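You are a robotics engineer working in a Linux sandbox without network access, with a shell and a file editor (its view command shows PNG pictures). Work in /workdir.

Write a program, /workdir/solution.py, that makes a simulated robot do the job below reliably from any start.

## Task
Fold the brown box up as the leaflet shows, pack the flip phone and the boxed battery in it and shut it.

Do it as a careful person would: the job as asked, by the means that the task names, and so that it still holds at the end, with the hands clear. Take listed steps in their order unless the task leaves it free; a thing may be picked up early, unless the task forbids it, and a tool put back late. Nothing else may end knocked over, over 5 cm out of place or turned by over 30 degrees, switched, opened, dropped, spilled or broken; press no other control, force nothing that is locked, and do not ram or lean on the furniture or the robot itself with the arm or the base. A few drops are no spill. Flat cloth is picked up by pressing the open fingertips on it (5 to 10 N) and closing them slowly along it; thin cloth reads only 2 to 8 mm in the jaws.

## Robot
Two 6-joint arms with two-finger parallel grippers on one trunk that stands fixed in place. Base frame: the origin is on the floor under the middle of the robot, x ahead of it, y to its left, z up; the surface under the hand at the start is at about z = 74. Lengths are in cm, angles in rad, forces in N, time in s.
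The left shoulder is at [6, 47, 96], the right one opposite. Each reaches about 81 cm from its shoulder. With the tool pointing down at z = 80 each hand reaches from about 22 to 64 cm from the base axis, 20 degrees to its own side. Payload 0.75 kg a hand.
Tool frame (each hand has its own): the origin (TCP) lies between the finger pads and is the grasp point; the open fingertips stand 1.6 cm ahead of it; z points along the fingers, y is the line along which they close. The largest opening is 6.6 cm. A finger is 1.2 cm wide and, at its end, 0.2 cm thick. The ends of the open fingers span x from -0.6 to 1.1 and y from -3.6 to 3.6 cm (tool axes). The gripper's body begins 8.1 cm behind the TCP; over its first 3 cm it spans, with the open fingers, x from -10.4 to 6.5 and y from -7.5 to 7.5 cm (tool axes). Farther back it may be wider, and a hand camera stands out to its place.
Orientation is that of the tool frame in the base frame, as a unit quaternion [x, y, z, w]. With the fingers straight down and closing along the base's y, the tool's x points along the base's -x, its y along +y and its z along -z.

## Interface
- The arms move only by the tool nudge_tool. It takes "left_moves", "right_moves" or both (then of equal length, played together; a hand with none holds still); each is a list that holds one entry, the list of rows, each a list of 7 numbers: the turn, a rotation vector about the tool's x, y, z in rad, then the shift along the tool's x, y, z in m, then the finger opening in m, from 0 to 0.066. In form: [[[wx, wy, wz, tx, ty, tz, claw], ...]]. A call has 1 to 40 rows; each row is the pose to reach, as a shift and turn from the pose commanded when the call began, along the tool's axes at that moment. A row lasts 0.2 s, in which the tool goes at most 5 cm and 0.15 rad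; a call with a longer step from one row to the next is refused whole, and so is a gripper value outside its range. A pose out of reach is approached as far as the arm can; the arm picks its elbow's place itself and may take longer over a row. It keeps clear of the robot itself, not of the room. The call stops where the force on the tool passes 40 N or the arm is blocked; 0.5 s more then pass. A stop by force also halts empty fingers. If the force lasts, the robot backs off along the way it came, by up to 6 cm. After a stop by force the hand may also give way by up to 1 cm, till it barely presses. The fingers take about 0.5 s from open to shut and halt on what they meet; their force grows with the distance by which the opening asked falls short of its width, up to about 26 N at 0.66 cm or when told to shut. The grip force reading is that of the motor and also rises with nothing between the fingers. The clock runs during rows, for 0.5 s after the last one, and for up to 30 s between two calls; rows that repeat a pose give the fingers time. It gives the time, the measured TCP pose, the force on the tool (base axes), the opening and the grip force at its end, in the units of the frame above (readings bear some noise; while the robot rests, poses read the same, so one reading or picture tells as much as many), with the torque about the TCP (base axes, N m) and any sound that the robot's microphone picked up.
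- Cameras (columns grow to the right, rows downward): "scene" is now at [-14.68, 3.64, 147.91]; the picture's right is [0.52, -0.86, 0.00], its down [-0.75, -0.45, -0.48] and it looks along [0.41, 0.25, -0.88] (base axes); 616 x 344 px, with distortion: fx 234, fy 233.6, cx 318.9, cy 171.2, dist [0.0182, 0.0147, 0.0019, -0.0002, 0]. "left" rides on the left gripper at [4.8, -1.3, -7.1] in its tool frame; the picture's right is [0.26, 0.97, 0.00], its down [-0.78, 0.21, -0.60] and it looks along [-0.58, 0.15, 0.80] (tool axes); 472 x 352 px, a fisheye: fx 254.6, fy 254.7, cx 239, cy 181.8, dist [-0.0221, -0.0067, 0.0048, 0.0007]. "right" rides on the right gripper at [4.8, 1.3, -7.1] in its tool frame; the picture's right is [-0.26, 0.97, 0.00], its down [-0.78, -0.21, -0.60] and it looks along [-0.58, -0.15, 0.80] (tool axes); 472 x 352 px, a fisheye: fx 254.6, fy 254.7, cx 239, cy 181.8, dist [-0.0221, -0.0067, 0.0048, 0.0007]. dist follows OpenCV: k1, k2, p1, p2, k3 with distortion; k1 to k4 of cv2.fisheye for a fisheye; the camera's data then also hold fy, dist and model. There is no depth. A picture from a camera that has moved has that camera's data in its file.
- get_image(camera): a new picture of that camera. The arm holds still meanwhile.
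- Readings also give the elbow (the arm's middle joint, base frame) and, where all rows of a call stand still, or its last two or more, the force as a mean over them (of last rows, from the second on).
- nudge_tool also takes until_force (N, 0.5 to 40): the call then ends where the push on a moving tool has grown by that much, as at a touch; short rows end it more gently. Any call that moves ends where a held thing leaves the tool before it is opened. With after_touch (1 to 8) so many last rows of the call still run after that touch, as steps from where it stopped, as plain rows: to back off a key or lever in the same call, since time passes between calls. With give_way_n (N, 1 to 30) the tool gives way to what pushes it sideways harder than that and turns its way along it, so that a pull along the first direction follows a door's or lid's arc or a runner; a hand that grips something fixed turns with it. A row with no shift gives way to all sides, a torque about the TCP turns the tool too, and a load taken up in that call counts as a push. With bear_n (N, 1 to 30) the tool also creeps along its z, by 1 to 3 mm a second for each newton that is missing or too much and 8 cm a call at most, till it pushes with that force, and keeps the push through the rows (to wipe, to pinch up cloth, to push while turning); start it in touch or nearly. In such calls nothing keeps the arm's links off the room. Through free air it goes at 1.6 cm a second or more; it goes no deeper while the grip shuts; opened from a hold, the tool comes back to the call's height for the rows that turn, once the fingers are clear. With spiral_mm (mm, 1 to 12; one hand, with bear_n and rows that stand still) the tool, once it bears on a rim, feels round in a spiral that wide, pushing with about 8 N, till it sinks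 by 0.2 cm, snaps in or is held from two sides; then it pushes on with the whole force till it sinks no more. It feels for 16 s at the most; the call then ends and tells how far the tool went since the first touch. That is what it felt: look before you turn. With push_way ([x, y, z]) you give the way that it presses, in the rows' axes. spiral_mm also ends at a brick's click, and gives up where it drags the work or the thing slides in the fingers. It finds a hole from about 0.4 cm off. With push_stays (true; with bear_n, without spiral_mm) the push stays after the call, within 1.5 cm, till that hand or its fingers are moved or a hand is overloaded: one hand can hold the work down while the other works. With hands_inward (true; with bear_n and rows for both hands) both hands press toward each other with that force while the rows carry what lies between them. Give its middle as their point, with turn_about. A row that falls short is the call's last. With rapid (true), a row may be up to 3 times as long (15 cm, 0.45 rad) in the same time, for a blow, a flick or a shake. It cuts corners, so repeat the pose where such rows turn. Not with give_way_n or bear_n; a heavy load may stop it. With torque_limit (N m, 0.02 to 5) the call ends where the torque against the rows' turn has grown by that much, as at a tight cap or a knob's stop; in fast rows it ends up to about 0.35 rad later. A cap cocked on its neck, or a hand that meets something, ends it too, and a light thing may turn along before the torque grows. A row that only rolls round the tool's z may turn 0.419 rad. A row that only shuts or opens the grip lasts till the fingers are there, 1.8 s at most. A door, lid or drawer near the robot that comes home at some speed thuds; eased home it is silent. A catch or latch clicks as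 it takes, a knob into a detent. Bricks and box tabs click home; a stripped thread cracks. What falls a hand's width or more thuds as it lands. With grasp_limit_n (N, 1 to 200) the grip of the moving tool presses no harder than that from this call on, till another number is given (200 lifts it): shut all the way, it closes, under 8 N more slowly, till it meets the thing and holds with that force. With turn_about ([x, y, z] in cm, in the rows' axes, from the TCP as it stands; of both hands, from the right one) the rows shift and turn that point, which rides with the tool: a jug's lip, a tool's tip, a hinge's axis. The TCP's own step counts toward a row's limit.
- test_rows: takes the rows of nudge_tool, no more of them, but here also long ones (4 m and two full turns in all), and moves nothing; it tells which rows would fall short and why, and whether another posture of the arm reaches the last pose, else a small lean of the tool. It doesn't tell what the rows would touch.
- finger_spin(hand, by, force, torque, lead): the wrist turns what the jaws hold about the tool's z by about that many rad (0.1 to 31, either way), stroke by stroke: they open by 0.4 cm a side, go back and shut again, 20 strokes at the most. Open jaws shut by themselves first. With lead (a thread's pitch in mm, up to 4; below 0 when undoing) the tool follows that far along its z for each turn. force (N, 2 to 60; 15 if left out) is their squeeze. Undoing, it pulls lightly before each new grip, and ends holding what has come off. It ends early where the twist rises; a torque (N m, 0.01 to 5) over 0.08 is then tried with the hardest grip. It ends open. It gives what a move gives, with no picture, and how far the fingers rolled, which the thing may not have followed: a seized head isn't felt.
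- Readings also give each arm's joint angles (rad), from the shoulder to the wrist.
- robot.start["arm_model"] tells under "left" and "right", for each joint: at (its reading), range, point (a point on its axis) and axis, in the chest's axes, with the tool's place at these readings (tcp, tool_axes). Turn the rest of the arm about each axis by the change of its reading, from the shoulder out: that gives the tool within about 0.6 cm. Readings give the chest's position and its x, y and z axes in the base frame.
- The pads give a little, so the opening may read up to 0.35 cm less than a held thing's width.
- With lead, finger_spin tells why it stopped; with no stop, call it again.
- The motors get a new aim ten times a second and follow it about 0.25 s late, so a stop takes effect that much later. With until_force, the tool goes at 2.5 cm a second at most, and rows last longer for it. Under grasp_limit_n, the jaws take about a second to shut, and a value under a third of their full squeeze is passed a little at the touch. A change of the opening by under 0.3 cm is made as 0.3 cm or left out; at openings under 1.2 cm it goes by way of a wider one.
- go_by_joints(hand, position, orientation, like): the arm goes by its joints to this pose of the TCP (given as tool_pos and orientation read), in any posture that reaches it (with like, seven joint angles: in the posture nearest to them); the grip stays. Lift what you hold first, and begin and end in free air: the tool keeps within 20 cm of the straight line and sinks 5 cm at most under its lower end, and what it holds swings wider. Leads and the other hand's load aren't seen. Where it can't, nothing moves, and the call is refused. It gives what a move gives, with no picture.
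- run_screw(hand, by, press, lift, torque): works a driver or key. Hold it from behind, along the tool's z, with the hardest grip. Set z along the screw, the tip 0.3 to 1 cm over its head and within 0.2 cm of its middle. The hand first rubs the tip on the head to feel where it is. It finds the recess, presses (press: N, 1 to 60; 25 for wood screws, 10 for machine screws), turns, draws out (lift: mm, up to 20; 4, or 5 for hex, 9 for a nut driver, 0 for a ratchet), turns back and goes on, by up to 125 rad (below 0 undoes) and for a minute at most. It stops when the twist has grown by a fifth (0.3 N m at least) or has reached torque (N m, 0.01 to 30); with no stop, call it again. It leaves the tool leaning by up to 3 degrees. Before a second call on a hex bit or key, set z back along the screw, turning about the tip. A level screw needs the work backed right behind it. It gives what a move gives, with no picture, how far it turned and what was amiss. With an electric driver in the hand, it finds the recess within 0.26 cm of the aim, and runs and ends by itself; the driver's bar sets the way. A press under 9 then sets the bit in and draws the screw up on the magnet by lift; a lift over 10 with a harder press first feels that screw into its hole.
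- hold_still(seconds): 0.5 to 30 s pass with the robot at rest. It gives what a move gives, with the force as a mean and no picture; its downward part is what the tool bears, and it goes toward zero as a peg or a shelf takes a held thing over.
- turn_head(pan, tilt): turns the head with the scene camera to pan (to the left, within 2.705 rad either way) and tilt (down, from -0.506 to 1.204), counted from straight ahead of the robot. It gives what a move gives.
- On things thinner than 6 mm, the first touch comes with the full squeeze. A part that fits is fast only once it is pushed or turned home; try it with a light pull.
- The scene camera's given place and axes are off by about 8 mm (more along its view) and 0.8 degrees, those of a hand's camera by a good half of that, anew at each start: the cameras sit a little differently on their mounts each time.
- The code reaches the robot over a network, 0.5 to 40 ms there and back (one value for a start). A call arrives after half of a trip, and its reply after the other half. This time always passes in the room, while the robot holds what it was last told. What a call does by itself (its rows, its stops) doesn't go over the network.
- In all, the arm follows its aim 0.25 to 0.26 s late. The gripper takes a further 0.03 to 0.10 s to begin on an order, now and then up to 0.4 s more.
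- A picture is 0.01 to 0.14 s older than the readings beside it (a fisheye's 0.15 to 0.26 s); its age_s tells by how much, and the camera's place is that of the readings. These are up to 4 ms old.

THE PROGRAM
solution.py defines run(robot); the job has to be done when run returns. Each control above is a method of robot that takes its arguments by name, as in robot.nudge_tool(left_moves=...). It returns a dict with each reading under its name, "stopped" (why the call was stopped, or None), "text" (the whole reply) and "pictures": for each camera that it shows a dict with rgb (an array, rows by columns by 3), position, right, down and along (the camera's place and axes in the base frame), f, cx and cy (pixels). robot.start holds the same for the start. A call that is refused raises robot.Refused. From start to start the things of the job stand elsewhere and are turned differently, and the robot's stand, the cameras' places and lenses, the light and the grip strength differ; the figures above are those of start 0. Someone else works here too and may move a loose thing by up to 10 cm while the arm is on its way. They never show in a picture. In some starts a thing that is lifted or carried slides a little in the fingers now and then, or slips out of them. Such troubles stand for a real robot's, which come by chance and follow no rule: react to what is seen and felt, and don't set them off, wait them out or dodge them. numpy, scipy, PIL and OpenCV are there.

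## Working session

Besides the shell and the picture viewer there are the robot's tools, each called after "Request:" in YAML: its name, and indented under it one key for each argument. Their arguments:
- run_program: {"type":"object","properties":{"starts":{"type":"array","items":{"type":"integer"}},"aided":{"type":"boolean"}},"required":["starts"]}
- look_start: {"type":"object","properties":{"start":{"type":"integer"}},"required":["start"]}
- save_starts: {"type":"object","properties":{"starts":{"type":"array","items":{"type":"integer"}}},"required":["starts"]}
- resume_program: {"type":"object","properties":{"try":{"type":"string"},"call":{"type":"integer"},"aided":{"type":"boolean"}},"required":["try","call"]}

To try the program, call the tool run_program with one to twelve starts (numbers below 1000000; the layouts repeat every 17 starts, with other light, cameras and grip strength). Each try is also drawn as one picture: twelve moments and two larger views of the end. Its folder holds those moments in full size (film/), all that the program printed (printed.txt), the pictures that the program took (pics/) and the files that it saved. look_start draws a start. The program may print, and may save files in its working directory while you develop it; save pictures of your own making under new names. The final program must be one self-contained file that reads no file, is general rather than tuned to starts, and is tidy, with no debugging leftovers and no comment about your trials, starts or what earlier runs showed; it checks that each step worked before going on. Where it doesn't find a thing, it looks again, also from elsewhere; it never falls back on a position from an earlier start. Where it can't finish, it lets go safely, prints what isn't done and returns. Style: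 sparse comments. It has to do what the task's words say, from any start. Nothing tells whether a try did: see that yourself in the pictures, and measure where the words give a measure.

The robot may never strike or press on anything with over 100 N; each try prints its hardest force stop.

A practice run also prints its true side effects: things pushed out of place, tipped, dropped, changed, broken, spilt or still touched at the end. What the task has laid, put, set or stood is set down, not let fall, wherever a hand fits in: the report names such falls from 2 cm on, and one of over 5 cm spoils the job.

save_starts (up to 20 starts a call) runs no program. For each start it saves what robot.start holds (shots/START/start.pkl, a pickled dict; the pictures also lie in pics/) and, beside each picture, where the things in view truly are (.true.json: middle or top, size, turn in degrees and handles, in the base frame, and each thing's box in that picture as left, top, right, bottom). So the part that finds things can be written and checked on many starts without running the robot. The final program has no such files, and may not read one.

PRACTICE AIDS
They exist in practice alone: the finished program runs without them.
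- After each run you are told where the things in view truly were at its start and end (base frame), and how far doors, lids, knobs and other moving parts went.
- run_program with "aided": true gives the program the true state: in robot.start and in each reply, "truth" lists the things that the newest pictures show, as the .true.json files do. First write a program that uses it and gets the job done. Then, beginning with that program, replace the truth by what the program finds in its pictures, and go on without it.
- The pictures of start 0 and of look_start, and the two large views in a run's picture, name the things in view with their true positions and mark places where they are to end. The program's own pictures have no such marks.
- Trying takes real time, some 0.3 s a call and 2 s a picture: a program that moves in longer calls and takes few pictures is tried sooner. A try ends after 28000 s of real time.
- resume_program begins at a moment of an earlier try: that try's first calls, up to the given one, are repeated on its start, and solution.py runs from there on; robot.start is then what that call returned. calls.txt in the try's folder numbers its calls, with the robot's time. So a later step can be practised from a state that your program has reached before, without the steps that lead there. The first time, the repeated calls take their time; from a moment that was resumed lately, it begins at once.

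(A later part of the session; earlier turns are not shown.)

```bash
cd /workdir && cat src/b_vision.py
```

```text
# ---------------------------------------------------------------- the blank

CARD = 0.28


def mirrored(points):
    return [(u, -v) for u, v in points[::-1]]


def both_halves(points):
    return points + mirrored(points)


def blank_panels():
    """Name: parent, a point of the crease, the way from the crease into the panel, outline."""
    panels = {
        'base': (None, (0, 0), (1, 0), both_halves([(-5.65, 9.15), (5.65, 9.15)])),
        'front wall': ('base', (-5.65, 0), (-1, 0), both_halves([(-9.98, 9.28), (-5.65, 9.28)])),
        'wall top': ('front wall', (-9.98, 0), (-1, 0), both_halves([(-10.62, 8.9), (-9.98, 8.9)])),
        'inner wall': ('wall top', (-10.62, 0), (-1, 0), both_halves(
            [(-14.69, 3.4), (-14.99, 3.45), (-14.99, 6.8), (-14.69, 6.85), (-14.69, 8.62), (-10.62, 8.87)])),
        'back wall': ('base', (5.65, 0), (1, 0), both_halves([(5.65, 9.13), (9.99, 9.13)])),
        'lid': ('back wall', (9.99, 0), (1, 0), both_halves([(9.99, 8.73), (20.33, 8.73)])),
        'lid flap': ('lid', (20.33, 0), (1, 0), both_halves([(20.33, 8.24), (23.83, 7.06)]))}
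    for hand, s in ('left', 1), ('right', -1):
        for name, parent, crease, way, outline in (
                ('side', 'base', (0, 9.15), (0, 1), [(-5.38, 9.15), (-5.38, 13.45), (5.38, 13.45), (5.38, 9.15)]),
                ('front ear', hand + ' side', (-5.38, 11.3), (-1, 0),
                 [(-5.38, 9.42), (-10.87, 9.42), (-10.87, 12.26), (-8.86, 13.26), (-5.38, 13.26)]),
                ('back ear', hand + ' side', (5.38, 11.3), (1, 0),
                 [(5.38, 13.26), (8.38, 13.26), (10.39, 12.26), (10.39, 9.42), (5.38, 9.42)]),
                ('lid wing', 'lid', (15, 8.73), (0, 1),
                 [(10.55, 8.73), (11.3, 10.2), (13.1, 11.62), (14.6, 12.22), (18.3, 12.22), (19.67, 8.73)])):
            panels[f'{hand} {name}'] = (parent, (crease[0], s * crease[1]), (way[0], s * way[1]),
                                        outline if s > 0 else mirrored(outline))
    return panels


class Blank:
    """The card as a tree of rigid panels, with sample points along its cut edges and creases."""
    GRID, SPACING = 20, 0.45

    def __init__(self):
        panels = blank_panels()
        self.names = list(panels)
        self.parent = np.array([self.names.index(p[0] or 'base') for p in panels.values()])
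        self.crease = np.array([(*p[1], 0.0) for p in panels.values()])
        self.axis = np.cross([(*p[2], 0.0) for p in panels.values()], UP)
        self.carries = np.eye(len(panels))
        for k in range(1, len(panels)):
            self.carries[k] += self.carries[self.parent[k]]
        slot = [(-5.21, 3.21), (-4.73, 3.21), (-4.73, 6.87), (-5.21, 6.87)]
        outlines = [(k, k, p[3]) for k, p in enumerate(panels.values())] + [(0, -1, slot), (0, -1, mirrored(slot))]
        self.map = np.full((44 * self.GRID, 32 * self.GRID), -1, np.int16)
        for _, label, outline in outlines:
            corners = ((np.array(outline) + (18, 16)) * self.GRID - 0.5)[:, ::-1]
            cv2.fillPoly(self.map, [np.round(corners * 16).astype(np.int32)], label, shift=4)
        samples = []
        for k, _, outline in outlines:
            for a, b in zip(outline, outline[1:] + outline[:1]):
                a, b = np.array([*a, 0.0]), np.array([*b, 0.0])
                count, along = int(norm(b - a) / self.SPACING), unit(b - a)
                for f in (np.arange(count) + 1) / (count + 1):
                    point, out = a + f * (b - a), np.cross(UP, along)
                    beyond = self.panel_at(*(point + 0.12 * out)[:2])
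                    if beyond < 0 or (k and beyond == self.parent[k]):
                        samples.append((point, along, out, k, beyond < 0))
        self.point, self.along, self.out, self.panel, self.cut = map(np.array, zip(*samples))

    def close_hem(self):
        """The seated hem hides the slots, the front ears and the inner wall's cut edges."""
        names = np.array(self.names)[self.panel]
        slot = (names == 'base') & (abs(self.point[:, 1]) < 8)
        keep = ~(np.char.endswith(names, 'front ear') | self.cut & (slot | (names == 'inner wall')))
        self.point, self.along, self.out, self.panel, self.cut = (
            a[keep] for a in (self.point, self.along, self.out, self.panel, self.cut))

    def panel_at(self, u, v):
        row = np.clip((u + 18) * self.GRID, 0, self.map.shape[0] - 1).astype(int)
        return self.map[row, np.clip((v + 16) * self.GRID, 0, self.map.shape[1] - 1).astype(int)]

    def place(self, shape):
        """Poses of the panels for x, y, heading and the crease angles (rad)."""
        R, t = np.empty((len(self.names), 3, 3)), np.empty((len(self.names), 3))
        R[0], t[0] = rot(UP * shape[2]), (shape[0], shape[1], TABLE + CARD / 2)
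        for k in range(1, len(R)):
            up = self.parent[k]
            R[k] = R[up] @ rot(self.axis[k] * shape[2 + k])
            t[k] = t[up] + (R[up] - R[k]) @ self.crease[k]
        return R, t

    def cast(self, R, t, eye, rays):
        """Distance to the first panel on each ray (inf for none) and that panel."""
        origin, rays = np.einsum('kji,kj->ki', R, eye - t)[:, None], rays @ R
        slope = np.where(abs(rays[..., 2]) < 1e-6, 1e-6, rays[..., 2])
        best = np.full(slope.shape, np.inf)
        for z in -CARD / 2, 0, CARD / 2:
            reach = (z - origin[..., 2]) / slope
            label = self.panel_at(origin[..., 0] + reach * rays[..., 0], origin[..., 1] + reach * rays[..., 1])
            best = np.where((label == np.arange(len(R))[:, None]) & (reach > 0), np.minimum(best, reach), best)
        return best.min(0), best.argmin(0)

    def edges(self, R, t, eye, focal):
        """The edges seen from a point: places, directions, outward ways, panels and kinds."""
        own = R[self.panel]
        point, along, out = (np.einsum('nij,nj->ni', own, a) for a in (self.point, self.along, self.out))
        point, face, other = point + t[self.panel], own[:, :, 2], R[self.parent[self.panel], :, 2]
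        far = norm(point - eye, axis=1)
        ray = (point - eye) / far[:, None]
        side = np.cross(ray, along)
        broad = norm(side, axis=1) > 0.2
        side = unit(side + 1e-9) * np.where(dot(side, out) < 0, -1, 1)[:, None]
        lean, bend = dot(face, side), dot(face, other)
        hollow = ~self.cut & (dot(face, ray) < 0) & (dot(other, ray) < 0)
        ridge = ~self.cut & (dot(face, ray) * dot(other, ray) < 0)
        band = self.cut & (dot(out, ray) < -0.1) & (abs(lean) * CARD * focal / far > 1.5)
        across = face * np.sign(lean)[:, None] * CARD / 2
        corner = (face + other) * (CARD / 2 / np.maximum(1 + bend, 0.4))[:, None]
        outer = point + np.where(self.cut[:, None], across, np.where(hollow[:, None], corner, side * CARD / 2))
        pick = np.r_[np.flatnonzero(broad & (self.cut | ridge | hollow & (bend < 0.9))), np.flatnonzero(broad & band)]
        second = np.arange(len(pick)) >= len(pick) - (broad & band).sum()
        point = np.where(second[:, None], (point - across)[pick], outer[pick])
        far, side = far[pick], side[pick]
        aside = side * (2.5 * far / focal)[:, None]
        reach, behind = self.cast(R, t, eye, unit(np.vstack([point - aside, point + aside]) - eye))
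        inside, outside, behind = reach[:len(pick)], reach[len(pick):], behind[len(pick):]
        slack = 0.45 + 5 * far / focal
        kind = np.select([second, np.isinf(outside), band[pick]], [INTO_CUT, OUTLINE, OUT_OF_CUT], SHADE)
        flush = (kind == SHADE) & (abs(dot(R[behind, :, 2], face[pick])) > 0.9)
        seen = (inside > far - slack) & (outside > far - slack) & ~flush
        return point[seen], along[pick][seen], side[seen], self.panel[pick][seen], kind[seen]


OUTLINE, SHADE, INTO_CUT, OUT_OF_CUT, FINGER = range(5)


def dot(a, b):
    return (a * b).sum(-1)


def finger_edges(gap):
    points, alongs, outs = [], [], []
    for s in 1, -1:
        for a, b, count, out in (((0.74, 0.23, 1.6), (1.58, 1.87, -2.4), 16, (1, 1, 0)),
                                 ((0.74, 0, 1.6), (-0.23, 0, 1.6), 5, (0, -1, 1)),
                                 ((-0.23, 0, 1.6), (-1.63, 0.36, -2.4), 16, (-1, -1, 0))):
            a, b = ((np.array(p) + [0, gap / 2, 0]) * [1, s, 1] for p in (a, b))
            points += list(np.linspace(a, b, count + 2)[1:-1])
            alongs += [unit(b - a)] * count
            outs += [np.multiply(out, [1, s, 1])] * count
    return np.array(points), np.array(alongs), np.array(outs)


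# ---------------------------------------------------------------- pictures

def ramp(x, low, high):
    return np.clip((x - low) / (high - low), 0, 1)


def table_cast(rgb):
    """Colour of the light grey that fills much of every picture, as logs of R/G and B/G."""
    pixels = rgb[::3, ::3].reshape(-1, 3) + 8.0
    tint = np.log(pixels[:, ::2] / pixels[:, 1:2])
    grey = (abs(tint[:, 0] - tint[:, 1]) < 0.33) & (pixels.max(1) < 258)
    return np.median(tint[grey & (pixels[:, 1] >= np.percentile(pixels[grey, 1], 60))], 0)


class View:
    """A picture with its colour classes and the arm's reading at that moment."""

    def __init__(self, picture, cast, hand=None):
        self.picture, self.hand, self.focal = picture, hand, picture['f']
        self.eye = np.array(picture['position'], float)
        self.axes = ortho(np.column_stack([picture[k] for k in ('right', 'down', 'along')]))
        if hand:
            p, R = hand.read_pose()
            self.eye, self.axes = R.T @ (self.eye - p), R.T @ self.axes
            self.q, self.way, self.gap = hand.read_joints(), hand.way, hand.width()
        rgb = cv2.GaussianBlur(picture['rgb'].astype(np.float32), (0, 0), 0.6)
        rgb /= np.exp([cast[0], 0, cast[1]]).astype(np.float32)
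        level = np.percentile(rgb[..., 1], 85)
        rgb = rgb / level + 0.04
        red, blue = np.log(rgb[..., 0] / rgb[..., 1]), np.log(rgb[..., 2] / rgb[..., 1])
        light = rgb.mean(2)
        self.brown = ramp(red - blue, 0.14, 0.26) * ramp(-blue, 0.03, 0.1) * ramp(red + blue, 0.45, 0.3)
        self.purple = ramp(np.minimum(red, blue), 0.12, 0.3)
        self.teal = ramp(-red, 0.12, 0.3) * ramp(abs(blue), 0.3, 0.2)
        self.dark = ramp(light, 0.65, 0.45) * (1 - self.brown) * (1 - self.purple) * (1 - self.teal)
        size = 5 if hand else 3
        solid = ((light < 0.45) & (red - blue < 0.25) | (self.purple > 0.5)).astype(np.uint8)
        self.hidden = cv2.dilate(cv2.morphologyEx(solid, cv2.MORPH_OPEN, np.ones((size, size))), np.ones((3, 3)))
        self.layers = np.dstack([rgb, self.brown]).astype(np.float32)
        self.hidden = self.hidden.astype(np.float32)

    def project(self, points, eye, axes):
        x, y, z = np.moveaxis((points - eye) @ axes, -1, 0)
        c, k = self.picture, self.picture['dist']
        if c['model'] == 'fisheye':
            r = np.hypot(x, y) + 1e-12
            angle = np.arctan2(r, z)
            scale = angle * np.polyval([k[3], k[2], k[1], k[0], 1], np.minimum(angle, 1.3) ** 2) / r
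            x, y = x * scale, y * scale
        else:
            a, b = x / np.maximum(z, 1), y / np.maximum(z, 1)
            r2 = np.minimum(a * a + b * b, 4)
            scale = np.polyval([k[4], k[1], k[0], 1], r2)
            x, y = (a * scale + 2 * k[2] * a * b + k[3] * (r2 + 2 * a * a),
                    b * scale + 2 * k[3] * a * b + k[2] * (r2 + 2 * b * b))
        return np.stack([c['f'] * x + c['cx'], c['fy'] * y + c['cy']], -1)

    @staticmethod
    def sample(image, pixels, border=0):
        return cv2.remap(image, pixels.astype(np.float32), None, cv2.INTER_LINEAR, borderValue=border)

    def strengths(self, pixels, normals, kind, reach):
        """Edge strength (1 is a sure edge) at half-pixel steps across each edge, and where it can be seen."""
        steps = np.arange(-int(2 * reach) - 8, int(2 * reach) + 9) / 2
        line = pixels[:, None] + steps[:, None] * normals[:, None]
        aside = normals[:, None, ::-1] * [1.5, -1.5]
        layers = sum(self.sample(self.layers, line + k * aside) for k in (-1, 0, 1)) / 3
        hidden = self.sample(self.hidden, line, 1)

        def at(values, shift):
            return values[:, 8 + shift:values.shape[1] - 8 + shift]

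        rgb, brown = layers[..., :3], layers[..., 3]
        light = np.log(rgb.mean(2) + 0.1)
        rise = at(light, 1) - at(light, -1)
        card = np.maximum(at(brown, -4), at(brown, -8))
        outline = norm(at(rgb, 1) - at(rgb, -1), axis=2) / 0.07 * card * (1 - at(brown, 4))
        inner = card * np.maximum(at(brown, 4), at(brown, 8))
        kind = kind[:, None]
        strength = np.select([kind == OUTLINE, kind == SHADE, kind == INTO_CUT, kind == OUT_OF_CUT],
                             [outline, abs(rise) / 0.06 * inner, -rise / 0.08 * card, rise / 0.08 * inner],
                             rise / 0.2 * at(hidden, -3))
        free = (np.maximum(at(hidden, -4), at(hidden, 4)) < 0.1) | (kind == FINGER)
        return steps[8:-8], np.maximum(strength, 0) * free, free


# ---------------------------------------------------------------- tracking

SHAPE, HEAD = slice(0, 17), slice(17, 23)
ARM = {'left': 23, 'right': 47}
OFFSET, LOCAL, BACKLASH, MOUNT = (np.arange(6) + k for k in (0, 6, 12, 18))
LOCAL_SPREAD = rad([0.15, 0.15, 0.25, 0.35, 0.3, 0.45])

Edges = namedtuple('Edges', 'pixels normals scale panel kind jacobian')


def twists(axes, points):
    return np.hstack([np.cross(points, axes), axes])


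def slides(axes):
    return np.hstack([axes, 0 * axes])


class Tracker:
    """An iterated Kalman filter on picture edges: box pose, creases, camera mounts and joint errors."""

    def __init__(self):
        self.blank = Blank()
        spread = np.r_[2, 2, rad(6), rad([0.3] * 14), [0.7] * 3, rad([0.8] * 3)]
        arm = np.r_[rad([1.5, 0.7, 0.9, 2.5, 2.5, 3]), LOCAL_SPREAD, rad([0.1, 0.08, 0.1, 0.2, 0.15, 0.35]),
                    [0.5] * 3, rad([0.35] * 3)]
        self.P = np.diag(np.r_[spread, arm, arm] ** 2)
        self.x = np.zeros(len(self.P))
        for first in ARM.values():
            self.x[first + BACKLASH] = rad([0.2, 0.12, 0.18, 0.35, 0.15, 0.85])
        self.last_joints, self.finger_looks, self.found = {}, {'left': 0, 'right': 0}, False

    def index(self, panel):
        return 2 + self.blank.names.index(panel)

    def assume(self, index, value, spread):
        self.x[index] = value
        self.P[index, :] = self.P[:, index] = 0
        self.P[index, index] = np.square(spread)

    def loosen(self, index, spread):
        self.P[index, index] += np.square(spread)

    def arm_errors(self, side, x=None):
        x = self.x if x is None else x
        return x[ARM[side] + OFFSET] + x[ARM[side] + LOCAL], x[ARM[side] + BACKLASH]

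    def arm_moved(self, view):
        side = view.hand.side
        kept = 0.85 * np.exp(-norm(view.q - self.last_joints.get(side, view.q)) ** 2)
        index = ARM[side] + LOCAL
        self.x[index] *= kept
        self.P[index, :] *= kept
        self.P[:, index] *= kept
        self.loosen(index, LOCAL_SPREAD * np.sqrt(1 - kept ** 2))
        self.last_joints[side] = view.q

    def camera(self, view, x):
        """The camera's place and axes, how each state moves it, and the tool's pose."""
        moves = np.zeros((len(x), 6))
        if not view.hand:
            eye, axes = view.eye + x[HEAD][:3], rot(x[HEAD][3:]) @ view.axes
            moves[HEAD] = np.vstack([slides(np.eye(3)), twists(np.eye(3), eye)])
            return eye, axes, moves, None
        first = ARM[view.hand.side]
        offset, backlash = self.arm_errors(view.hand.side, x)
        p, R, points, joint_axes = view.hand.chain.forward(view.q + offset - backlash * view.way)
        mount = x[first + MOUNT]
        eye = p + R @ (view.eye + mount[:3])
        moves[first + OFFSET] = moves[first + LOCAL] = twists(joint_axes, points)
        moves[first + BACKLASH] = -moves[first + OFFSET] * view.way[:, None]
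        moves[first + MOUNT] = np.vstack([slides(R.T), twists(R.T, eye)])
        return eye, R @ rot(mount[3:]) @ view.axes, moves, (p, R)

    def edges(self, view, x, fingers=False):
        eye, axes, moves, tool = self.camera(view, x)
        blank = self.blank
        R, t = blank.place(x[SHAPE])
        if fingers:
            point, along, out = (a @ tool[1].T for a in finger_edges(view.gap))
            point, panel, kind = point + tool[0], np.zeros(len(point), int), np.full(len(point), FINGER)
            side = unit(np.cross(point - eye, along))
            side *= np.sign(dot(side, out))[:, None]
            moves[np.setdiff1d(np.arange(len(x)), ARM[view.hand.side] + MOUNT)] = 0
        else:
            point, along, side, panel, kind = blank.edges(R, t, eye, view.focal)
        pixels = view.project(point, eye, axes)
        normals = unit(view.project(point + 0.01 * along, eye, axes) - pixels)[:, ::-1] * [1, -1]
        scale = dot(view.project(point + 0.01 * side, eye, axes) - pixels, normals) / 0.01
        normals, scale = normals * np.sign(scale)[:, None], abs(scale)
        wrench = np.hstack([side, np.cross(point, side)]) * scale[:, None]
        jacobian = -wrench @ moves.T
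        if not fingers:
            creases = twists(np.einsum('kij,kj->ki', R, blank.axis), np.einsum('kij,kj->ki', R, blank.crease) + t)
            jacobian[:, :3] = wrench @ np.vstack([slides(np.eye(3)[:2]), twists(UP, t[0])]).T
            jacobian[:, 3:17] = (wrench @ creases.T * blank.carries[panel])[:, 1:]
        inside = ((pixels > 3) & (pixels < np.array(view.hidden.shape[::-1]) - 4)).all(1)
        return Edges(*(a[inside] for a in (pixels, normals, scale, panel, kind, jacobian)))

    def measure(self, view, x, reach, skip, fingers=False):
        """Rows of a weighted least-squares problem from the edges found within so many pixels."""
        e = self.edges(view, x, fingers)
        use = ~skip[e.panel] & ((e.kind == OUTLINE) | (e.kind == FINGER) | (reach <= 4))
        if not use.any():
            return np.zeros((0, len(x))), np.zeros(0)
        e = Edges(*(a[use] for a in e))
        steps, strength, free = view.strengths(e.pixels, e.normals, e.kind, reach)
        best = (np.sqrt(strength) * np.exp(-0.5 * (steps / reach) ** 2)).argmax(1)
        near = abs(steps - steps[best, None]) < 1.6
        peak = (strength * near).max(1)
        shares = np.maximum(strength - 0.6 * peak[:, None], 0) * near + 1e-9
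        miss = dot(shares, steps) / shares.sum(1)
        found = (peak > 0.6) & (abs(miss) < reach - 0.5) & (free.mean(1) > 0.6)
        spread = np.hypot(0.3, np.select([fingers, e.kind == OUTLINE], [0.01, 0.04], 0.08) * e.scale)
        weight = np.sqrt(0.15 / (1 + (miss / np.maximum(1.5 * spread, reach / 4)) ** 2)) / np.hypot(spread, reach / 8)
        return (e.jacobian * weight[:, None])[found], (miss * weight)[found]

    def refine(self, views, x, reaches, skip):
        prior = np.linalg.inv(self.P)
        for reach in reaches:
            rows = [self.measure(v, x, reach if v.hand else min(reach, max(2.5, reach / 3)), skip) for v in views]
            rows += [self.measure(v, x, reach, skip, True) for v in views
                     if v.hand and v.gap > 6 and self.finger_looks[v.hand.side] < 4]
            J, miss = (np.concatenate(a) for a in zip(*rows))
            information = prior + J.T @ J
            x = x + np.linalg.solve(information, J.T @ miss - prior @ (x - self.x))
        return x, np.linalg.inv(information)

    def support(self, view, x):
        """For each edge that should show: its panel, its kind and how well the picture bears it out (0 to 1)."""
        e = self.edges(view, x)
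        if not len(e.kind):
            return e.panel, e.kind, np.zeros(0)
        steps, strength, free = view.strengths(e.pixels, e.normals, e.kind, 3)
        slack = np.hypot(1.0, 0.07 * e.scale)[:, None]
        fit = (np.minimum(strength, 1) * np.exp(-0.5 * (steps / slack) ** 2)).max(1)
        seen = free[:, 4:-4].all(1)
        return e.panel[seen], e.kind[seen], fit[seen]

    def evidence(self, views, x, skip):
        total = 0
        for view in views:
            panel, kind, fit = self.support(view, x)
            total += np.where(kind == OUTLINE, fit - 0.5, 0.5 * (fit - 0.4)) @ ~skip[panel] * (1 if view.hand else 0.4)
        return total

    def sweep(self, views, x, index, skip):
        spread = np.sqrt(self.P[index, index])
        angles = self.x[index] + np.arange(-3 * spread, 3 * spread, rad(2.5))
        scores = []
        for angle in angles[(angles > rad(-14)) | (self.x[index] < 0)]:
            x[index] = angle
            scores.append((self.evidence(views, x, skip) - ((angle - self.x[index]) / spread) ** 2, angle))
        x[index] = max(scores)[1]

    def fit(self, views):
        """The new state, its covariance and the share of the outline that fits."""
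        loose = np.sqrt(np.diag(self.P))[2:17] > rad(3)
        loose[0] = False
        skip = self.blank.carries @ loose > 0
        reach = 4
        for view in views:
            e = self.edges(view, self.x)
            J = e.jacobian[~skip[e.panel]]
            if len(J):
                reach = max(reach, 2.5 * np.sqrt(np.median(dot(J @ self.P, J))) * (1 if view.hand else 3))
        reach = min(reach, 40)
        x, P = self.refine(views, self.x, [*np.geomspace(reach, 4, int(3 * np.log(reach / 4)) + 2), 3], skip)
        for k in list(np.flatnonzero(loose)) * min(loose.sum(), 2):
            loose[k] = False
            self.sweep(views, x, 2 + k, self.blank.carries @ loose > 0)
        x, P = self.refine(views, x, [4, 3, 2.5], np.zeros_like(skip))
        shares = []
        for view in views:
            _, kind, fit = self.support(view, x)
            fit = fit[kind == OUTLINE]
            shares.append(fit.mean() if len(fit) >= 12 else np.nan)
        return x, (P + P.T) / 2, shares

    def accept(self, views, x, P):
        self.x, self.P, self.found = x, P, True
        for view in views:
            if view.hand:
                self.finger_looks[view.hand.side] += view.gap > 6

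    def top_view(self, view, image, centre, size, height, per_cm):
        """The image as it lies on a level plane; rows run along x and columns along y."""
        x, y = (np.arange(-s / 2, s / 2, 1 / per_cm) + c for c, s in zip(centre, size))
        points = np.stack([*np.meshgrid(x, y, indexing='ij'), np.full((len(x), len(y)), height)], -1)
        return view.sample(image, view.project(points, *self.camera(view, self.x)[:2])), points

    def search(self, view):
        """Find the box anywhere on the table by its brown outline. Gives x, y, heading and the share that fits."""
        seen = 1 - view.hidden
        brown, points = self.top_view(view, view.brown * seen, (40, 15), (110, 140), TABLE, 2)
        bare = self.top_view(view, (1 - view.brown) * seen, (40, 15), (110, 140), TABLE, 2)[0]
        eye, middle = self.camera(view, self.x)[0], points[110, 140]
        patch = points[110 - 56:110 + 57, 140 - 56:140 + 57]
        rays, shape, best = unit(patch - eye).reshape(-1, 3), self.x[SHAPE].copy(), (-np.inf,)
        for angle in np.arange(-90, 180, 4):
            shape[:3] = *middle[:2], rad(angle)
            mask = np.isfinite(self.blank.cast(*self.blank.place(shape), eye, rays)[0])
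            mask = mask.reshape(patch.shape[:2]).astype(np.float32)
            ring = cv2.dilate(mask, np.ones((9, 9))) - mask
            score = (cv2.matchTemplate(brown - 2 * bare, mask, cv2.TM_CCORR)
                     - 2 * cv2.matchTemplate(brown, ring, cv2.TM_CCORR)) / mask.sum()
            i, j = np.unravel_index(score.argmax(), score.shape)
            best = max(best, (score[i, j], *points[i + 56, j + 56, :2], rad(angle)))
        return np.array(best[1:]), best[0]
```

```bash
cd /workdir && cat src/c_things.py dev/build.py dev/hooks.py dev/sum.sh dev/seg.sh dev/sub.py
```

```text
# ---------------------------------------------------------------- the things to pack

Thing = namedtuple('Thing', 'name hand length width height marks')
Place = namedtuple('Place', 'p heading')

# marks on the top face: colour class, weight, and the rectangle along and across the thing
PHONE = Thing('flip phone', 'left', 10.2, 5.1, 1.8, (
    ('purple', -0.3, -5.7, 6.4, 3.5), ('purple', 1, -4.6, 5.4, 2.5), ('purple', -1, -2.45, 0.75, 1.45),
    ('dark', 1, -2.45, 0.75, 1.45)))
BATTERY = Thing('boxed battery', 'right', 7.0, 4.2, 1.6, (
    ('teal', -0.6, -3.5, 4.5, 3.1), ('teal', 1, 2.1, 3.5, 2.1),
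    ('dark', -0.4, -1.6, 2.0, 1.7), ('dark', 1, -0.95, 1.3, 0.9)))


def corners(thing, place, margin=0.0):
    along, across = heading(place.heading), heading(place.heading + 90)
    return np.array([place.p + along * a * (thing.length / 2 + margin) + across * b * (thing.width / 2 + margin)
                     + UP * z for a in (-1, 1) for b in (-1, 1) for z in (0, thing.height)])


def stencils(thing, angle, per_cm):
    half = int((thing.length / 2 + 2) * per_cm)
    x, y = np.mgrid[-half:half + 1, -half:half + 1] / per_cm
    along, across = x * cos(angle) + y * sin(angle), y * cos(angle) - x * sin(angle)
    layers = {}
    for colour, weight, a, b, side in thing.marks:
        depth = np.minimum(np.minimum(along - a, b - along), side - abs(across))
        cover = ramp(depth * per_cm, -0.5, 0.5)
        layers[colour] = (layers.get(colour, 0) * (1 - cover) + weight * cover).astype(np.float32)
    return layers


def locate(tracker, view, thing, centre, size, floor, headings, per_cm):
    """Best match of the thing's top face in a level window: its place and a score of up to 1."""
    count, blobs = cv2.connectedComponents((view.dark > 0.5).astype(np.uint8))
    fingers = np.isin(blobs, blobs[-1][blobs[-1] > 0]) if view.hand else np.zeros(blobs.shape, bool)
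    clear = 1 - cv2.dilate(fingers.astype(np.float32), np.ones((5, 5)))
    size = np.add(size, thing.length + 4)
    layers = {}
    for colour in {mark[0] for mark in thing.marks}:
        layers[colour], points = tracker.top_view(view, getattr(view, colour) * clear, centre, size,
                                                  floor + thing.height, per_cm)
    best = (-np.inf,)
    for angle in headings:
        masks = stencils(thing, angle, per_cm)
        scores = [cv2.matchTemplate(layers[c], m, cv2.TM_CCORR) / m[m > 0].sum() for c, m in masks.items()]
        score = (sum(scores) + np.minimum(*scores)) / 3
        i, j = np.unravel_index(score.argmax(), score.shape)
        half = (len(points) - len(score)) // 2
        best = max(best, (score[i, j], *points[i + half, j + half, :2], angle))
    return Place(np.array([best[1], best[2], floor]), best[3]), best[0]


def locate_finely(tracker, view, thing, centre, size, floor):
    place, _ = locate(tracker, view, thing, centre, size, floor, range(0, 360, 10), 3)
    return locate(tracker, view, thing, place.p, (1.6, 1.6), floor, place.heading + np.arange(-10, 11, 2), 8)


# build.py [clean] | [fix=N] [trouble=N] [from=RUN:MARK] [plan='expr with s, steps']
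import sys,glob,pickle,base64,zlib,py_compile
A=dict(a.split('=',1) if '=' in a else (a,1) for a in sys.argv[1:])
src=''.join(open(f).read() for f in sorted(glob.glob('/workdir/src/?_*.py')))
if 'clean' not in A:
    saved=None
    if 'from' in A:
        saved=[]
        for one in A['from'].split(','):
            run,mk=one.split(':'); run=sorted(glob.glob(f'/workdir/runs/{run}*'))[0]; b=pickle.load(open(run+'/marks.pkl','rb'))[mk]; saved.append(base64.b64encode(b))
            print(run.split('/')[-1],'call',pickle.loads(zlib.decompress(b))['n'])
    src+=open('/workdir/dev/hooks.py').read()+f"FIX={A.get('fix',0)}; MAXTROUBLE={A.get('trouble',99)}; PLAN=lambda s,steps: {A.get('plan','steps')}\nSAVED={saved!r}\n"
    if 'extra' in A: src+=open(A['extra']).read()
open('/workdir/solution.py','w').write(src); compile(src,'solution.py','exec')


# ======== dev hooks
import sys,os,pickle,base64,traceback,zlib
np.set_printoptions(precision=2,suppress=True,linewidth=200)
OUT=open('out.txt','w'); LOOKS=[]; MARKS={}; ST=dict(n=0,T=[],job=None,ang={},pose=None)
def log(*a): print(*a,file=OUT,flush=True)
def abbr(n): return ''.join(w[0] if w!='wing' else 'W' for w in n.split())
def take_truth(r):
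    if r.get('truth'):
        ST['T']=r['truth']; ST['fresh']=set()
        for t in r['truth']:
            if t['name']=='brown box': ST['pose']=np.r_[t['centre'][:2],t['yaw']+90]; ST['tilt']=t['tilt']; ST['fresh'].add('pose')
            elif 'now' in t and t['name'].startswith('brown box'): ST['ang'][t['name'][10:]]=t['now']; ST['fresh'].add(t['name'][10:])
class Proxy:
    def __init__(s,robot): s.r=robot; s.start=robot.start; s.Refused=robot.Refused
    def __getattr__(s,name):
        def f(**kw):
            old=dict(ST['ang']); r=getattr(s.r,name)(**kw); ST['n']+=1; take_truth(r)
            extra=[l for l in r['text'].split('\n') if l.strip() and not l.startswith(('t:','left_','right_','chest','head pan','left joints','right joints','stops so far'))]
            if extra and name!='get_image': log('   ! #%d'%ST['n'],' | '.join(extra)[:200])
            return r
        return f
def where(): return '/'.join('%s:%d'%(f.name,f.lineno) for f in traceback.extract_stack() if 'solution' in f.filename and f.name not in('run','attempt','path','drive','drive_','where','<module>','track_','look','look_','shift','view','locate_','<lambda>'))[-46:]
_drive=Rig.drive; SHOWN={}
def drive_(s,paths,*a,**k):
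    try: return _drive(s,paths,*a,**k)
    finally:
        job=ST['job']; ch=' '.join('%s=%.0f'%(abbr(n),v) for n,v in ST['ang'].items() if abs(v-SHOWN.get(n,0))>1.5); SHOWN.update({n:v for n,v in ST['ang'].items() if abs(v-SHOWN.get(n,0))>1.5})
        if ST['pose'] is not None and (abs(ST['pose']-SHOWN.get('pose',0))>[.15,.15,1.5]).any(): SHOWN['pose']=ST['pose']; ch+=' box%s'%ST['pose']
        if ST.get('tilt'): ch+=' TILT%d'%ST['tilt']
        for h in paths: log('#%d'%ST['n'],where(),h.side[0],job.local(h.at(h.tip)).round(1),'e',((h.at(h.tip)-h.p-h.R@h.tip)@job.axes).round(1),'g%.2f'%h.width(),'F',np.round(s.reading[h.side+'_contact_force']),ch)
Rig.drive=drive_
def pack_view(v):
    p={k:x for k,x in v.picture.items() if k!='rgb'}; p['png']=cv2.imencode('.png',v.picture['rgb'])[1]
    return dict(pic=p,side=v.hand and v.hand.side,way=v.way.copy() if v.hand else None,read={k:x for k,x in ST['job'].rig.reading.items() if k not in('pictures','text','truth')})
_track=Job.track; _fit=Tracker.fit
def fit_(s,views):
    r=_fit(s,views); ST['fit']=r; return r
Tracker.fit=fit_
def track_(s,views):
    tr=s.tracker; rec=dict(n=ST['n'],where=where(),views=[pack_view(v) for v in views],x=tr.x.copy(),P=tr.P.copy(),fl=dict(tr.finger_looks),places={t.name:tuple(p) for t,p in s.places.items()},ang=dict(ST['ang']),pose=ST['pose'],fresh=set(ST.get('fresh',())),T=ST['T'])
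    ok=_track(s,views); x=ST['fit'][0]; rec['post']=x; LOOKS.append(rec); msg=''
    if ST['pose'] is not None:
        msg='dpose %s'%(np.r_[x[:2],np.degrees(x[2])]-ST['pose']).round(1)
        for n,v in ST['ang'].items():
            i=tr.index(n); e=np.degrees(x[i])-v
            if n in ST['fresh'] and (abs(e)>2.5 or rec['P'][i,i]>rad(3)**2): msg+=' %s=%.0f(%+.1f)'%(abbr(n),v,e)
            if FIX and n in ST['fresh'] and abs(e)>FIX: tr.assume(i,rad(v),rad(1)); msg+='FIXED'
    else: msg='pose %s '%s.pose().round(1)+' '.join('%s=%.0f'%(abbr(n),np.degrees(x[tr.index(n)])) for n in tr.blank.names[1:] if rec['P'][tr.index(n),tr.index(n)]>rad(2)**2)
    log('LOOK%d #%d'%(len(LOOKS)-1,ST['n']),where(),'ok' if ok else 'FAILED',np.array(ST['fit'][2]),msg)
    if not ok and FIX and 'pose' in ST['fresh']:
        tr.assume(np.arange(3),np.r_[ST['pose'][:2],rad(ST['pose'][2])],np.r_[.2,.2,rad(.7)]); _track(s,views); log('   refit',np.array(ST['fit'][2])); return True
    return ok
Job.track=track_
_loc=locate_finely; SIGHTS=[]
def locate_(tracker,view,thing,*a):
    r=_loc(tracker,view,thing,*a); t=[t for t in ST['T'] if t['name']==thing.name]; msg=''
    if t: msg='err %s %.0f'%(r[0].p+UP*thing.height/2-t[0]['centre'],wrap(r[0].heading-t[0]['yaw']-90*(thing is BATTERY)))
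    SIGHTS.append(dict(n=ST['n'],view=pack_view(view),x=tracker.x.copy(),thing=thing.name,args=a,t=t,r=(tuple(r[0]),r[1])))
    log('SIGHT%d #%d'%(len(SIGHTS)-1,ST['n']),where(),thing.name,r[0].p.round(1),r[0].heading,'%.2f'%r[1],msg); return r
locate_finely=locate_
def mark(job,name):
    log('MARK',name,ST['n'],'t=%.0f'%job.rig.reading['t'])
    MARKS[name]=zlib.compress(pickle.dumps(dict(n=ST['n'],x=job.tracker.x,P=job.tracker.P,lj=job.tracker.last_joints,fl=job.tracker.finger_looks,casts=job.casts,places={t.name:tuple(p) for t,p in job.places.items()},ang=ST['ang'],pose=ST['pose'],
        extra={k:v for k,v in job.__dict__.items() if isinstance(v,(int,float,bool,str,set))},clicks=job.rig.clicks,read={k:v for k,v in job.rig.reading.items() if k not in('pictures','text','truth','arm_model')},
        hands={h.side:dict({k:v for k,v in h.__dict__.items() if k not in('rig','chain')},chain=h.chain.__dict__) for h in(job.left,job.right)})))
def marked(name):
    f=getattr(Job,name)
    def g(s,*a,**k):
        key=name+''.join('_'+(abbr(x) if isinstance(x,str) else x.name[0] if isinstance(x,Thing) else '') for x in a[:2] if isinstance(x,(str,Thing))); i=0
        while key+'.%d'%i in MARKS: i+=1
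        mark(s,key+'.%d'%i); return f(s,*a,**k)
    g.__name__='where'; g.__code__=g.__code__.replace(co_name='where'); setattr(Job,name,g)
for name in 'survey clear_table fold_sides fold_ears fold_ear fold_front raise_front_wall roll_hem seat_hem press_hem fold_lid_flaps fold pack_things pack move_box shut swing_lid tuck_flap'.split():
    if hasattr(Job,name): marked(name)
_recover=Job.recover
def recover_(s):
    log('TROUBLE #%d'%ST['n'],sys.exc_info()[1],[f'{f.name}:{f.lineno}' for f in traceback.extract_tb(sys.exc_info()[2])][1:7]); ST['troubles']=ST.get('troubles',0)+1
    if ST['troubles']>MAXTROUBLE: raise SystemExit
    return _recover(s)
Job.recover=recover_
_init=Job.__init__
def init_(s,robot):
    take_truth(robot.start)
    if not SAVED: _init(s,Proxy(robot)); ST['job']=s; return
    m=min((pickle.loads(zlib.decompress(base64.b64decode(b))) for b in SAVED),key=lambda m:abs(m['read']['t']-robot.start['t'])+10*sum(norm(np.subtract(m['read'][k],robot.start[k])) for k in('left_tool_pos','right_tool_pos'))); P=Proxy(robot); P.start=dict(robot.start,pictures={})
    ci=Chain.__init__; Chain.__init__=lambda c,start,side: c.__dict__.update(m['hands'][side]['chain']); _init(s,P); Chain.__init__=ci
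    for h in(s.left,s.right): h.__dict__.update({k:v for k,v in m['hands'][h.side].items() if k!='chain'})
    tr=s.tracker; tr.found=True; tr.x,tr.P,tr.last_joints,tr.finger_looks=m['x'],m['P'],m['lj'],m['fl']; s.casts=m['casts']; s.__dict__.update(m['extra']); s.rig.clicks=m['clicks']
    s.places={t:Place(*m['places'][t.name]) for t in(PHONE,BATTERY) if t.name in m['places']}; ST.update(n=m['n'],job=s,ang=m['ang'],pose=m['pose']); take_truth(robot.start)
Job.__init__=init_
_steps=Job.steps
Job.steps=lambda s: PLAN(s,_steps(s))
_run=run
def run(robot):
    try: _run(robot)
    except SystemExit: log('GAVE UP')
    except Exception: log('CRASH',traceback.format_exc()); raise
    finally:
        job=ST['job']; log('END t=%.0f'%job.rig.reading['t'],{abbr(k):round(v) for k,v in ST['ang'].items()})
        pickle.dump(dict(looks=LOOKS,sights=SIGHTS,casts=job.casts,chains={h.side:h.chain.__dict__ for h in(job.left,job.right)}),open('looks.pkl','wb')); pickle.dump(MARKS,open('marks.pkl','wb'))
#!/bin/bash
for d in /workdir/runs/$1*; do echo "== $(basename $d)"; grep -E "TROUBLE|FAILED|CRASH|END|GAVE|   ! .*(limit|block|reach|thud|crack)" $d/out.txt | sed -E "s/'where:[0-9]+', //g; s/\(the readings.*one//; s/; the commanded pose is now the measured one//; s/'//g" | cut -c1-${2:-190} | head -${3:-9}
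python3 - $d <<'PY'
import re,sys
n={}; cur=None
for l in open(sys.argv[1]+'/out.txt'):
    m=re.match(r'MARK (fold_(?:ls|rs|rlW|llW|lf|front))\.',l)
    if m: cur=m[1][5:]
    if re.match(r'LOOK\d+ \S+ \S*bend:\d+ ',l): n[cur]=n.get(cur,0)+1
print('   passes',n)
PY
done
#!/bin/bash
# seg.sh RUN FROMCALL TOCALL [width]
f=$(ls -d /workdir/runs/$1* | head -1)
awk -v a=$2 -v b=$3 '{ if (match($0,/#[0-9]+/)) n=substr($0,RSTART+1,RLENGTH-1)+0; if (n>=a && n<=b) print }' $f/out.txt | grep -v "settle:" | sed -E 's/^(#[0-9]+|LOOK[0-9]+ #[0-9]+|SIGHT[0-9]+ #[0-9]+) [^ ]*\/([a-z_]+:[0-9]+) /\1 \2 /; s/\[ +/[/g; s/ +/ /g; s/\. / /g; s/\.\]/]/g' | cut -c1-${4:-150}
A,B,C,D='/workdir/src/a_motion.py','/workdir/src/b_vision.py','/workdir/src/c_things.py','/workdir/src/d_job.py'
def sub(f, a, b, n=1):
    s=open(f).read(); assert s.count(a)>=1, (f,a); assert n!=1 or s.count(a)==1,(f,a,s.count(a)); open(f,'w').write(s.replace(a,b))
def between(f, a, b, new):
    s=open(f).read(); assert s.count(a)==1,(a,s.count(a)); i=s.index(a); j=s.index(b,i); open(f,'w').write(s[:i]+new+s[j:])
```

```bash
cd /workdir && bash dev/sum.sh 053 230 14; grep -n "MARK fold_rlW\|MARK fold_llW" runs/053_start29/out.txt runs/053_start33/out.txt runs/053_start34/out.txt
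```

```text
== 053_start27
   ! #105 stopped in row 4 (left hand): the force on the tool passed its limit at 40 N 
TROUBLE #105 stopped in row 4 (left hand): the force on the tool passed its limit at 40 N  [fold_sides:1243, fold:1237, bend:1217, path:215]
   ! #131 stopped in row 10 (left hand): the force on the tool passed its limit at 40 N 
TROUBLE #131 stopped in row 10 (left hand): the force on the tool passed its limit at 40 N  [fold_sides:1243, fold:1237, bend:1214, path:215]
LOOK25 #175 es:1244/fold:1234/move_box:1130/carry_box:1119 FAILED [0.14 0.21] dpose [-7.2  1.2 11.6] lfe=0(-15.2) ls=12(+85.2) lbe=1(-16.5)
LOOK29 #187 es:1244/fold:1234/move_box:1130/carry_box:1119 FAILED [0.13 0.21] dpose [-7.1  1.3 11.2] lfe=0(-2.7) ls=12(+84.7) lbe=1(-16.4)
LOOK33 #198 es:1244/fold:1234/move_box:1130/carry_box:1119 FAILED [0.14 0.21] dpose [-7.   1.3 11.3] ls=12(+84.5) lbe=1(-15.7)
LOOK37 #209 es:1244/fold:1234/move_box:1130/carry_box:1119 FAILED [0.14 0.21] dpose [-7.1  1.3 11.3] ls=12(+84.4) lbe=1(-15.8)
LOOK41 #221 es:1244/fold:1234/move_box:1130/carry_box:1119 FAILED [0.15 0.25] dpose [-3.8  1.5 10.4] ls=12(+84.0) lbe=1(-15.9)
TROUBLE #221 the box does not go to its place [fold_sides:1244, fold:1234, move_box:1133]
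LOOK46 #239 es:1244/fold:1234/move_box:1130/carry_box:1119 FAILED [0.11 0.19] dpose [-7.1  1.3 11.5] ls=12(+84.1) lbe=1(-15.7)
LOOK50 #250 es:1244/fold:1234/move_box:1130/carry_box:1119 FAILED [0.15 0.2 ] dpose [-7.   1.3 11.6] ls=12(+83.6) lbe=1(-15.7)
LOOK54 #263 es:1244/fold:1234/move_box:1130/carry_box:1119 FAILED [0.15 0.2 ] dpose [-7.   1.4 11.3] ls=12(+84.2) lbe=1(-15.8)
LOOK58 #276 es:1244/fold:1234/move_box:1130/carry_box:1119 FAILED [0.1 0.2] dpose [-7.1  1.3 11.4] ls=12(+84.0) lbe=1(-15.9)
   passes {'ls': 5}
== 053_start28
LOOK83 #580 639/move_box:1130/carry_box:1109/approach:1028 FAILED [0.4  0.99] dpose [0.6 0.5 0. ] wt=94(-3.5) iw=85(+3.4)
TROUBLE #633 the jaws missed the flip phone [pack_things:1642, pack:1619, take:1550]
END t=1054 {rs: 90, rbe: 89, lbe: 89, rfe: 90, ls: 90, llW: 94, rlW: 94, lfe: 90, bw: 87, fw: 89, wt: 94, l: 94, iw: 85, lf: 85}
   passes {'ls': 5, 'rs': 5, 'front': 2, 'rlW': 3, 'llW': 4, 'lf': 5}
== 053_start29
   ! #482 left hand out of reach, approached as far as the arm can: row 1 (row 1: the arm cant take that pose from this posture; short by 0.0 cm and 0.07 rad)
   ! #509 left hand out of reach, approached as far as the arm can: row 1 (row 1: the arm cant take that pose from this posture; short by 0.0 cm and 0.052 rad)
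   ! #517 stopped in row 9 (left hand): the force on the tool passed its limit at 42 N 
TROUBLE #517 stopped in row 9 (left hand): the force on the tool passed its limit at 42 N  [fold_lid_flaps:1247, fold:1237, bend:1192, path:215]
   ! #536 left hand out of reach, approached as far as the arm can: row 1 (row 1: the arm cant take that pose from this posture; short by 0.0 cm and 0.052 rad)
   ! #562 left hand out of reach, approached as far as the arm can: row 1 (row 1: the arm cant take that pose from this posture; short by 0.0 cm and 0.052 rad)
   ! #570 stopped in row 9 (left hand): the force on the tool passed its limit at 41 N 
TROUBLE #570 stopped in row 9 (left hand): the force on the tool passed its limit at 41 N  [fold_lid_flaps:1247, fold:1237, bend:1192, path:215]
   ! #589 left hand out of reach, approached as far as the arm can: row 1 (row 1: the arm cant take that pose from this posture; short by 0.0 cm and 0.052 rad)
   ! #616 left hand out of reach, approached as far as the arm can: row 1 (row 1: the arm cant take that pose from this posture; short by 0.0 cm and 0.052 rad)
   ! #624 stopped in row 9 (left hand): the force on the tool passed its limit at 40 N 
TROUBLE #624 stopped in row 9 (left hand): the force on the tool passed its limit at 40 N  [fold_lid_flaps:1247, fold:1237, bend:1192, path:215]
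   ! #653 left hand out of reach, approached as far as the arm can: row 1 (row 1: the arm cant take that pose from this posture; short by 0.0 cm and 0.07 rad)
   ! #678 left hand out of reach, approached as far as the arm can: row 1 (row 1: the arm cant take that pose from this posture; short by 0.0 cm and 0.07 rad)
   passes {'ls': 5, 'rs': 5, 'front': 4, 'rlW': 13}
== 053_start32
   ! #136 stopped in row 1 (left hand): the force on the tool passed its limit at 40 N 
TROUBLE #136 stopped in row 1 (left hand): the force on the tool passed its limit at 40 N  [fold_sides:1243, fold:1237, bend:1221, path:215]
END t=1119 {rfe: 90, rs: 90, fw: 89, wt: 94, iw: 85, rbe: 89, bw: 87, rlW: 92, lfe: 90, ls: 90, lbe: 89, l: 94, llW: 95, lf: 86}
   passes {'ls': 4, 'rs': 7, 'front': 4, 'rlW': 4, 'llW': 3, 'lf': 2}
== 053_start33
   ! #471 left hand out of reach, approached as far as the arm can: row 1 (row 1: the arm cant take that pose from this posture; short by 0.0 cm and 0.052 rad)
   ! #481 stopped in row 5 (left hand): the force on the tool passed its limit at 40 N 
TROUBLE #481 stopped in row 5 (left hand): the force on the tool passed its limit at 40 N  [fold_lid_flaps:1247, fold:1237, bend:1214, path:215]
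END t=1057 {iw: 85, rfe: 90, wt: 94, fw: 89, rs: 90, lfe: 90, lbe: 89, llW: 91, ls: 90, rbe: 89, bw: 87, l: 94, lf: 85, rlW: 88}
   passes {'ls': 4, 'rs': 6, 'front': 2, 'rlW': 4, 'llW': 3, 'lf': 3}
== 053_start34
   ! #490 left hand out of reach, approached as far as the arm can: row 1 (row 1: the arm cant take that pose from this posture; short by 0.0 cm and 0.07 rad)
   ! #498 stopped in row 9 (left hand): the force on the tool passed its limit at 41 N 
TROUBLE #498 stopped in row 9 (left hand): the force on the tool passed its limit at 41 N  [fold_lid_flaps:1247, fold:1237, bend:1192, path:215]
   ! #517 left hand out of reach, approached as far as the arm can: row 1 (row 1: the arm cant take that pose from this posture; short by 0.0 cm and 0.052 rad)
   ! #525 stopped in row 9 (left hand): the force on the tool passed its limit at 43 N 
TROUBLE #525 stopped in row 9 (left hand): the force on the tool passed its limit at 43 N  [fold_lid_flaps:1247, fold:1237, bend:1192, path:215]
END t=1132 {rbe: 89, rs: 90, rlW: 100, rfe: 90, ls: 90, lbe: 89, bw: 87, lfe: 90, l: 94, fw: 89, llW: 95, wt: 94, iw: 85, lf: 85}
   passes {'ls': 5, 'rs': 5, 'front': 3, 'rlW': 6, 'llW': 3, 'lf': 3}
runs/053_start29/out.txt:402:MARK fold_rlW.0 444 t=677
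runs/053_start29/out.txt:479:MARK fold_rlW.1 526 t=798
runs/053_start29/out.txt:529:MARK fold_rlW.2 579 t=874
runs/053_start29/out.txt:580:MARK fold_rlW.3 633 t=952
runs/053_start29/out.txt:638:MARK fold_rlW.4 695 t=1052
runs/053_start29/out.txt:668:MARK fold_rlW.5 725 t=1091
runs/053_start33/out.txt:361:MARK fold_rlW.0 401 t=619
runs/053_start33/out.txt:444:MARK fold_rlW.1 490 t=747
runs/053_start33/out.txt:445:MARK fold_llW.0 490 t=747
runs/053_start34/out.txt:378:MARK fold_rlW.0 419 t=631
runs/053_start34/out.txt:461:MARK fold_rlW.1 507 t=758
runs/053_start34/out.txt:489:MARK fold_rlW.2 534 t=795
runs/053_start34/out.txt:513:MARK fold_llW.0 561 t=836
```

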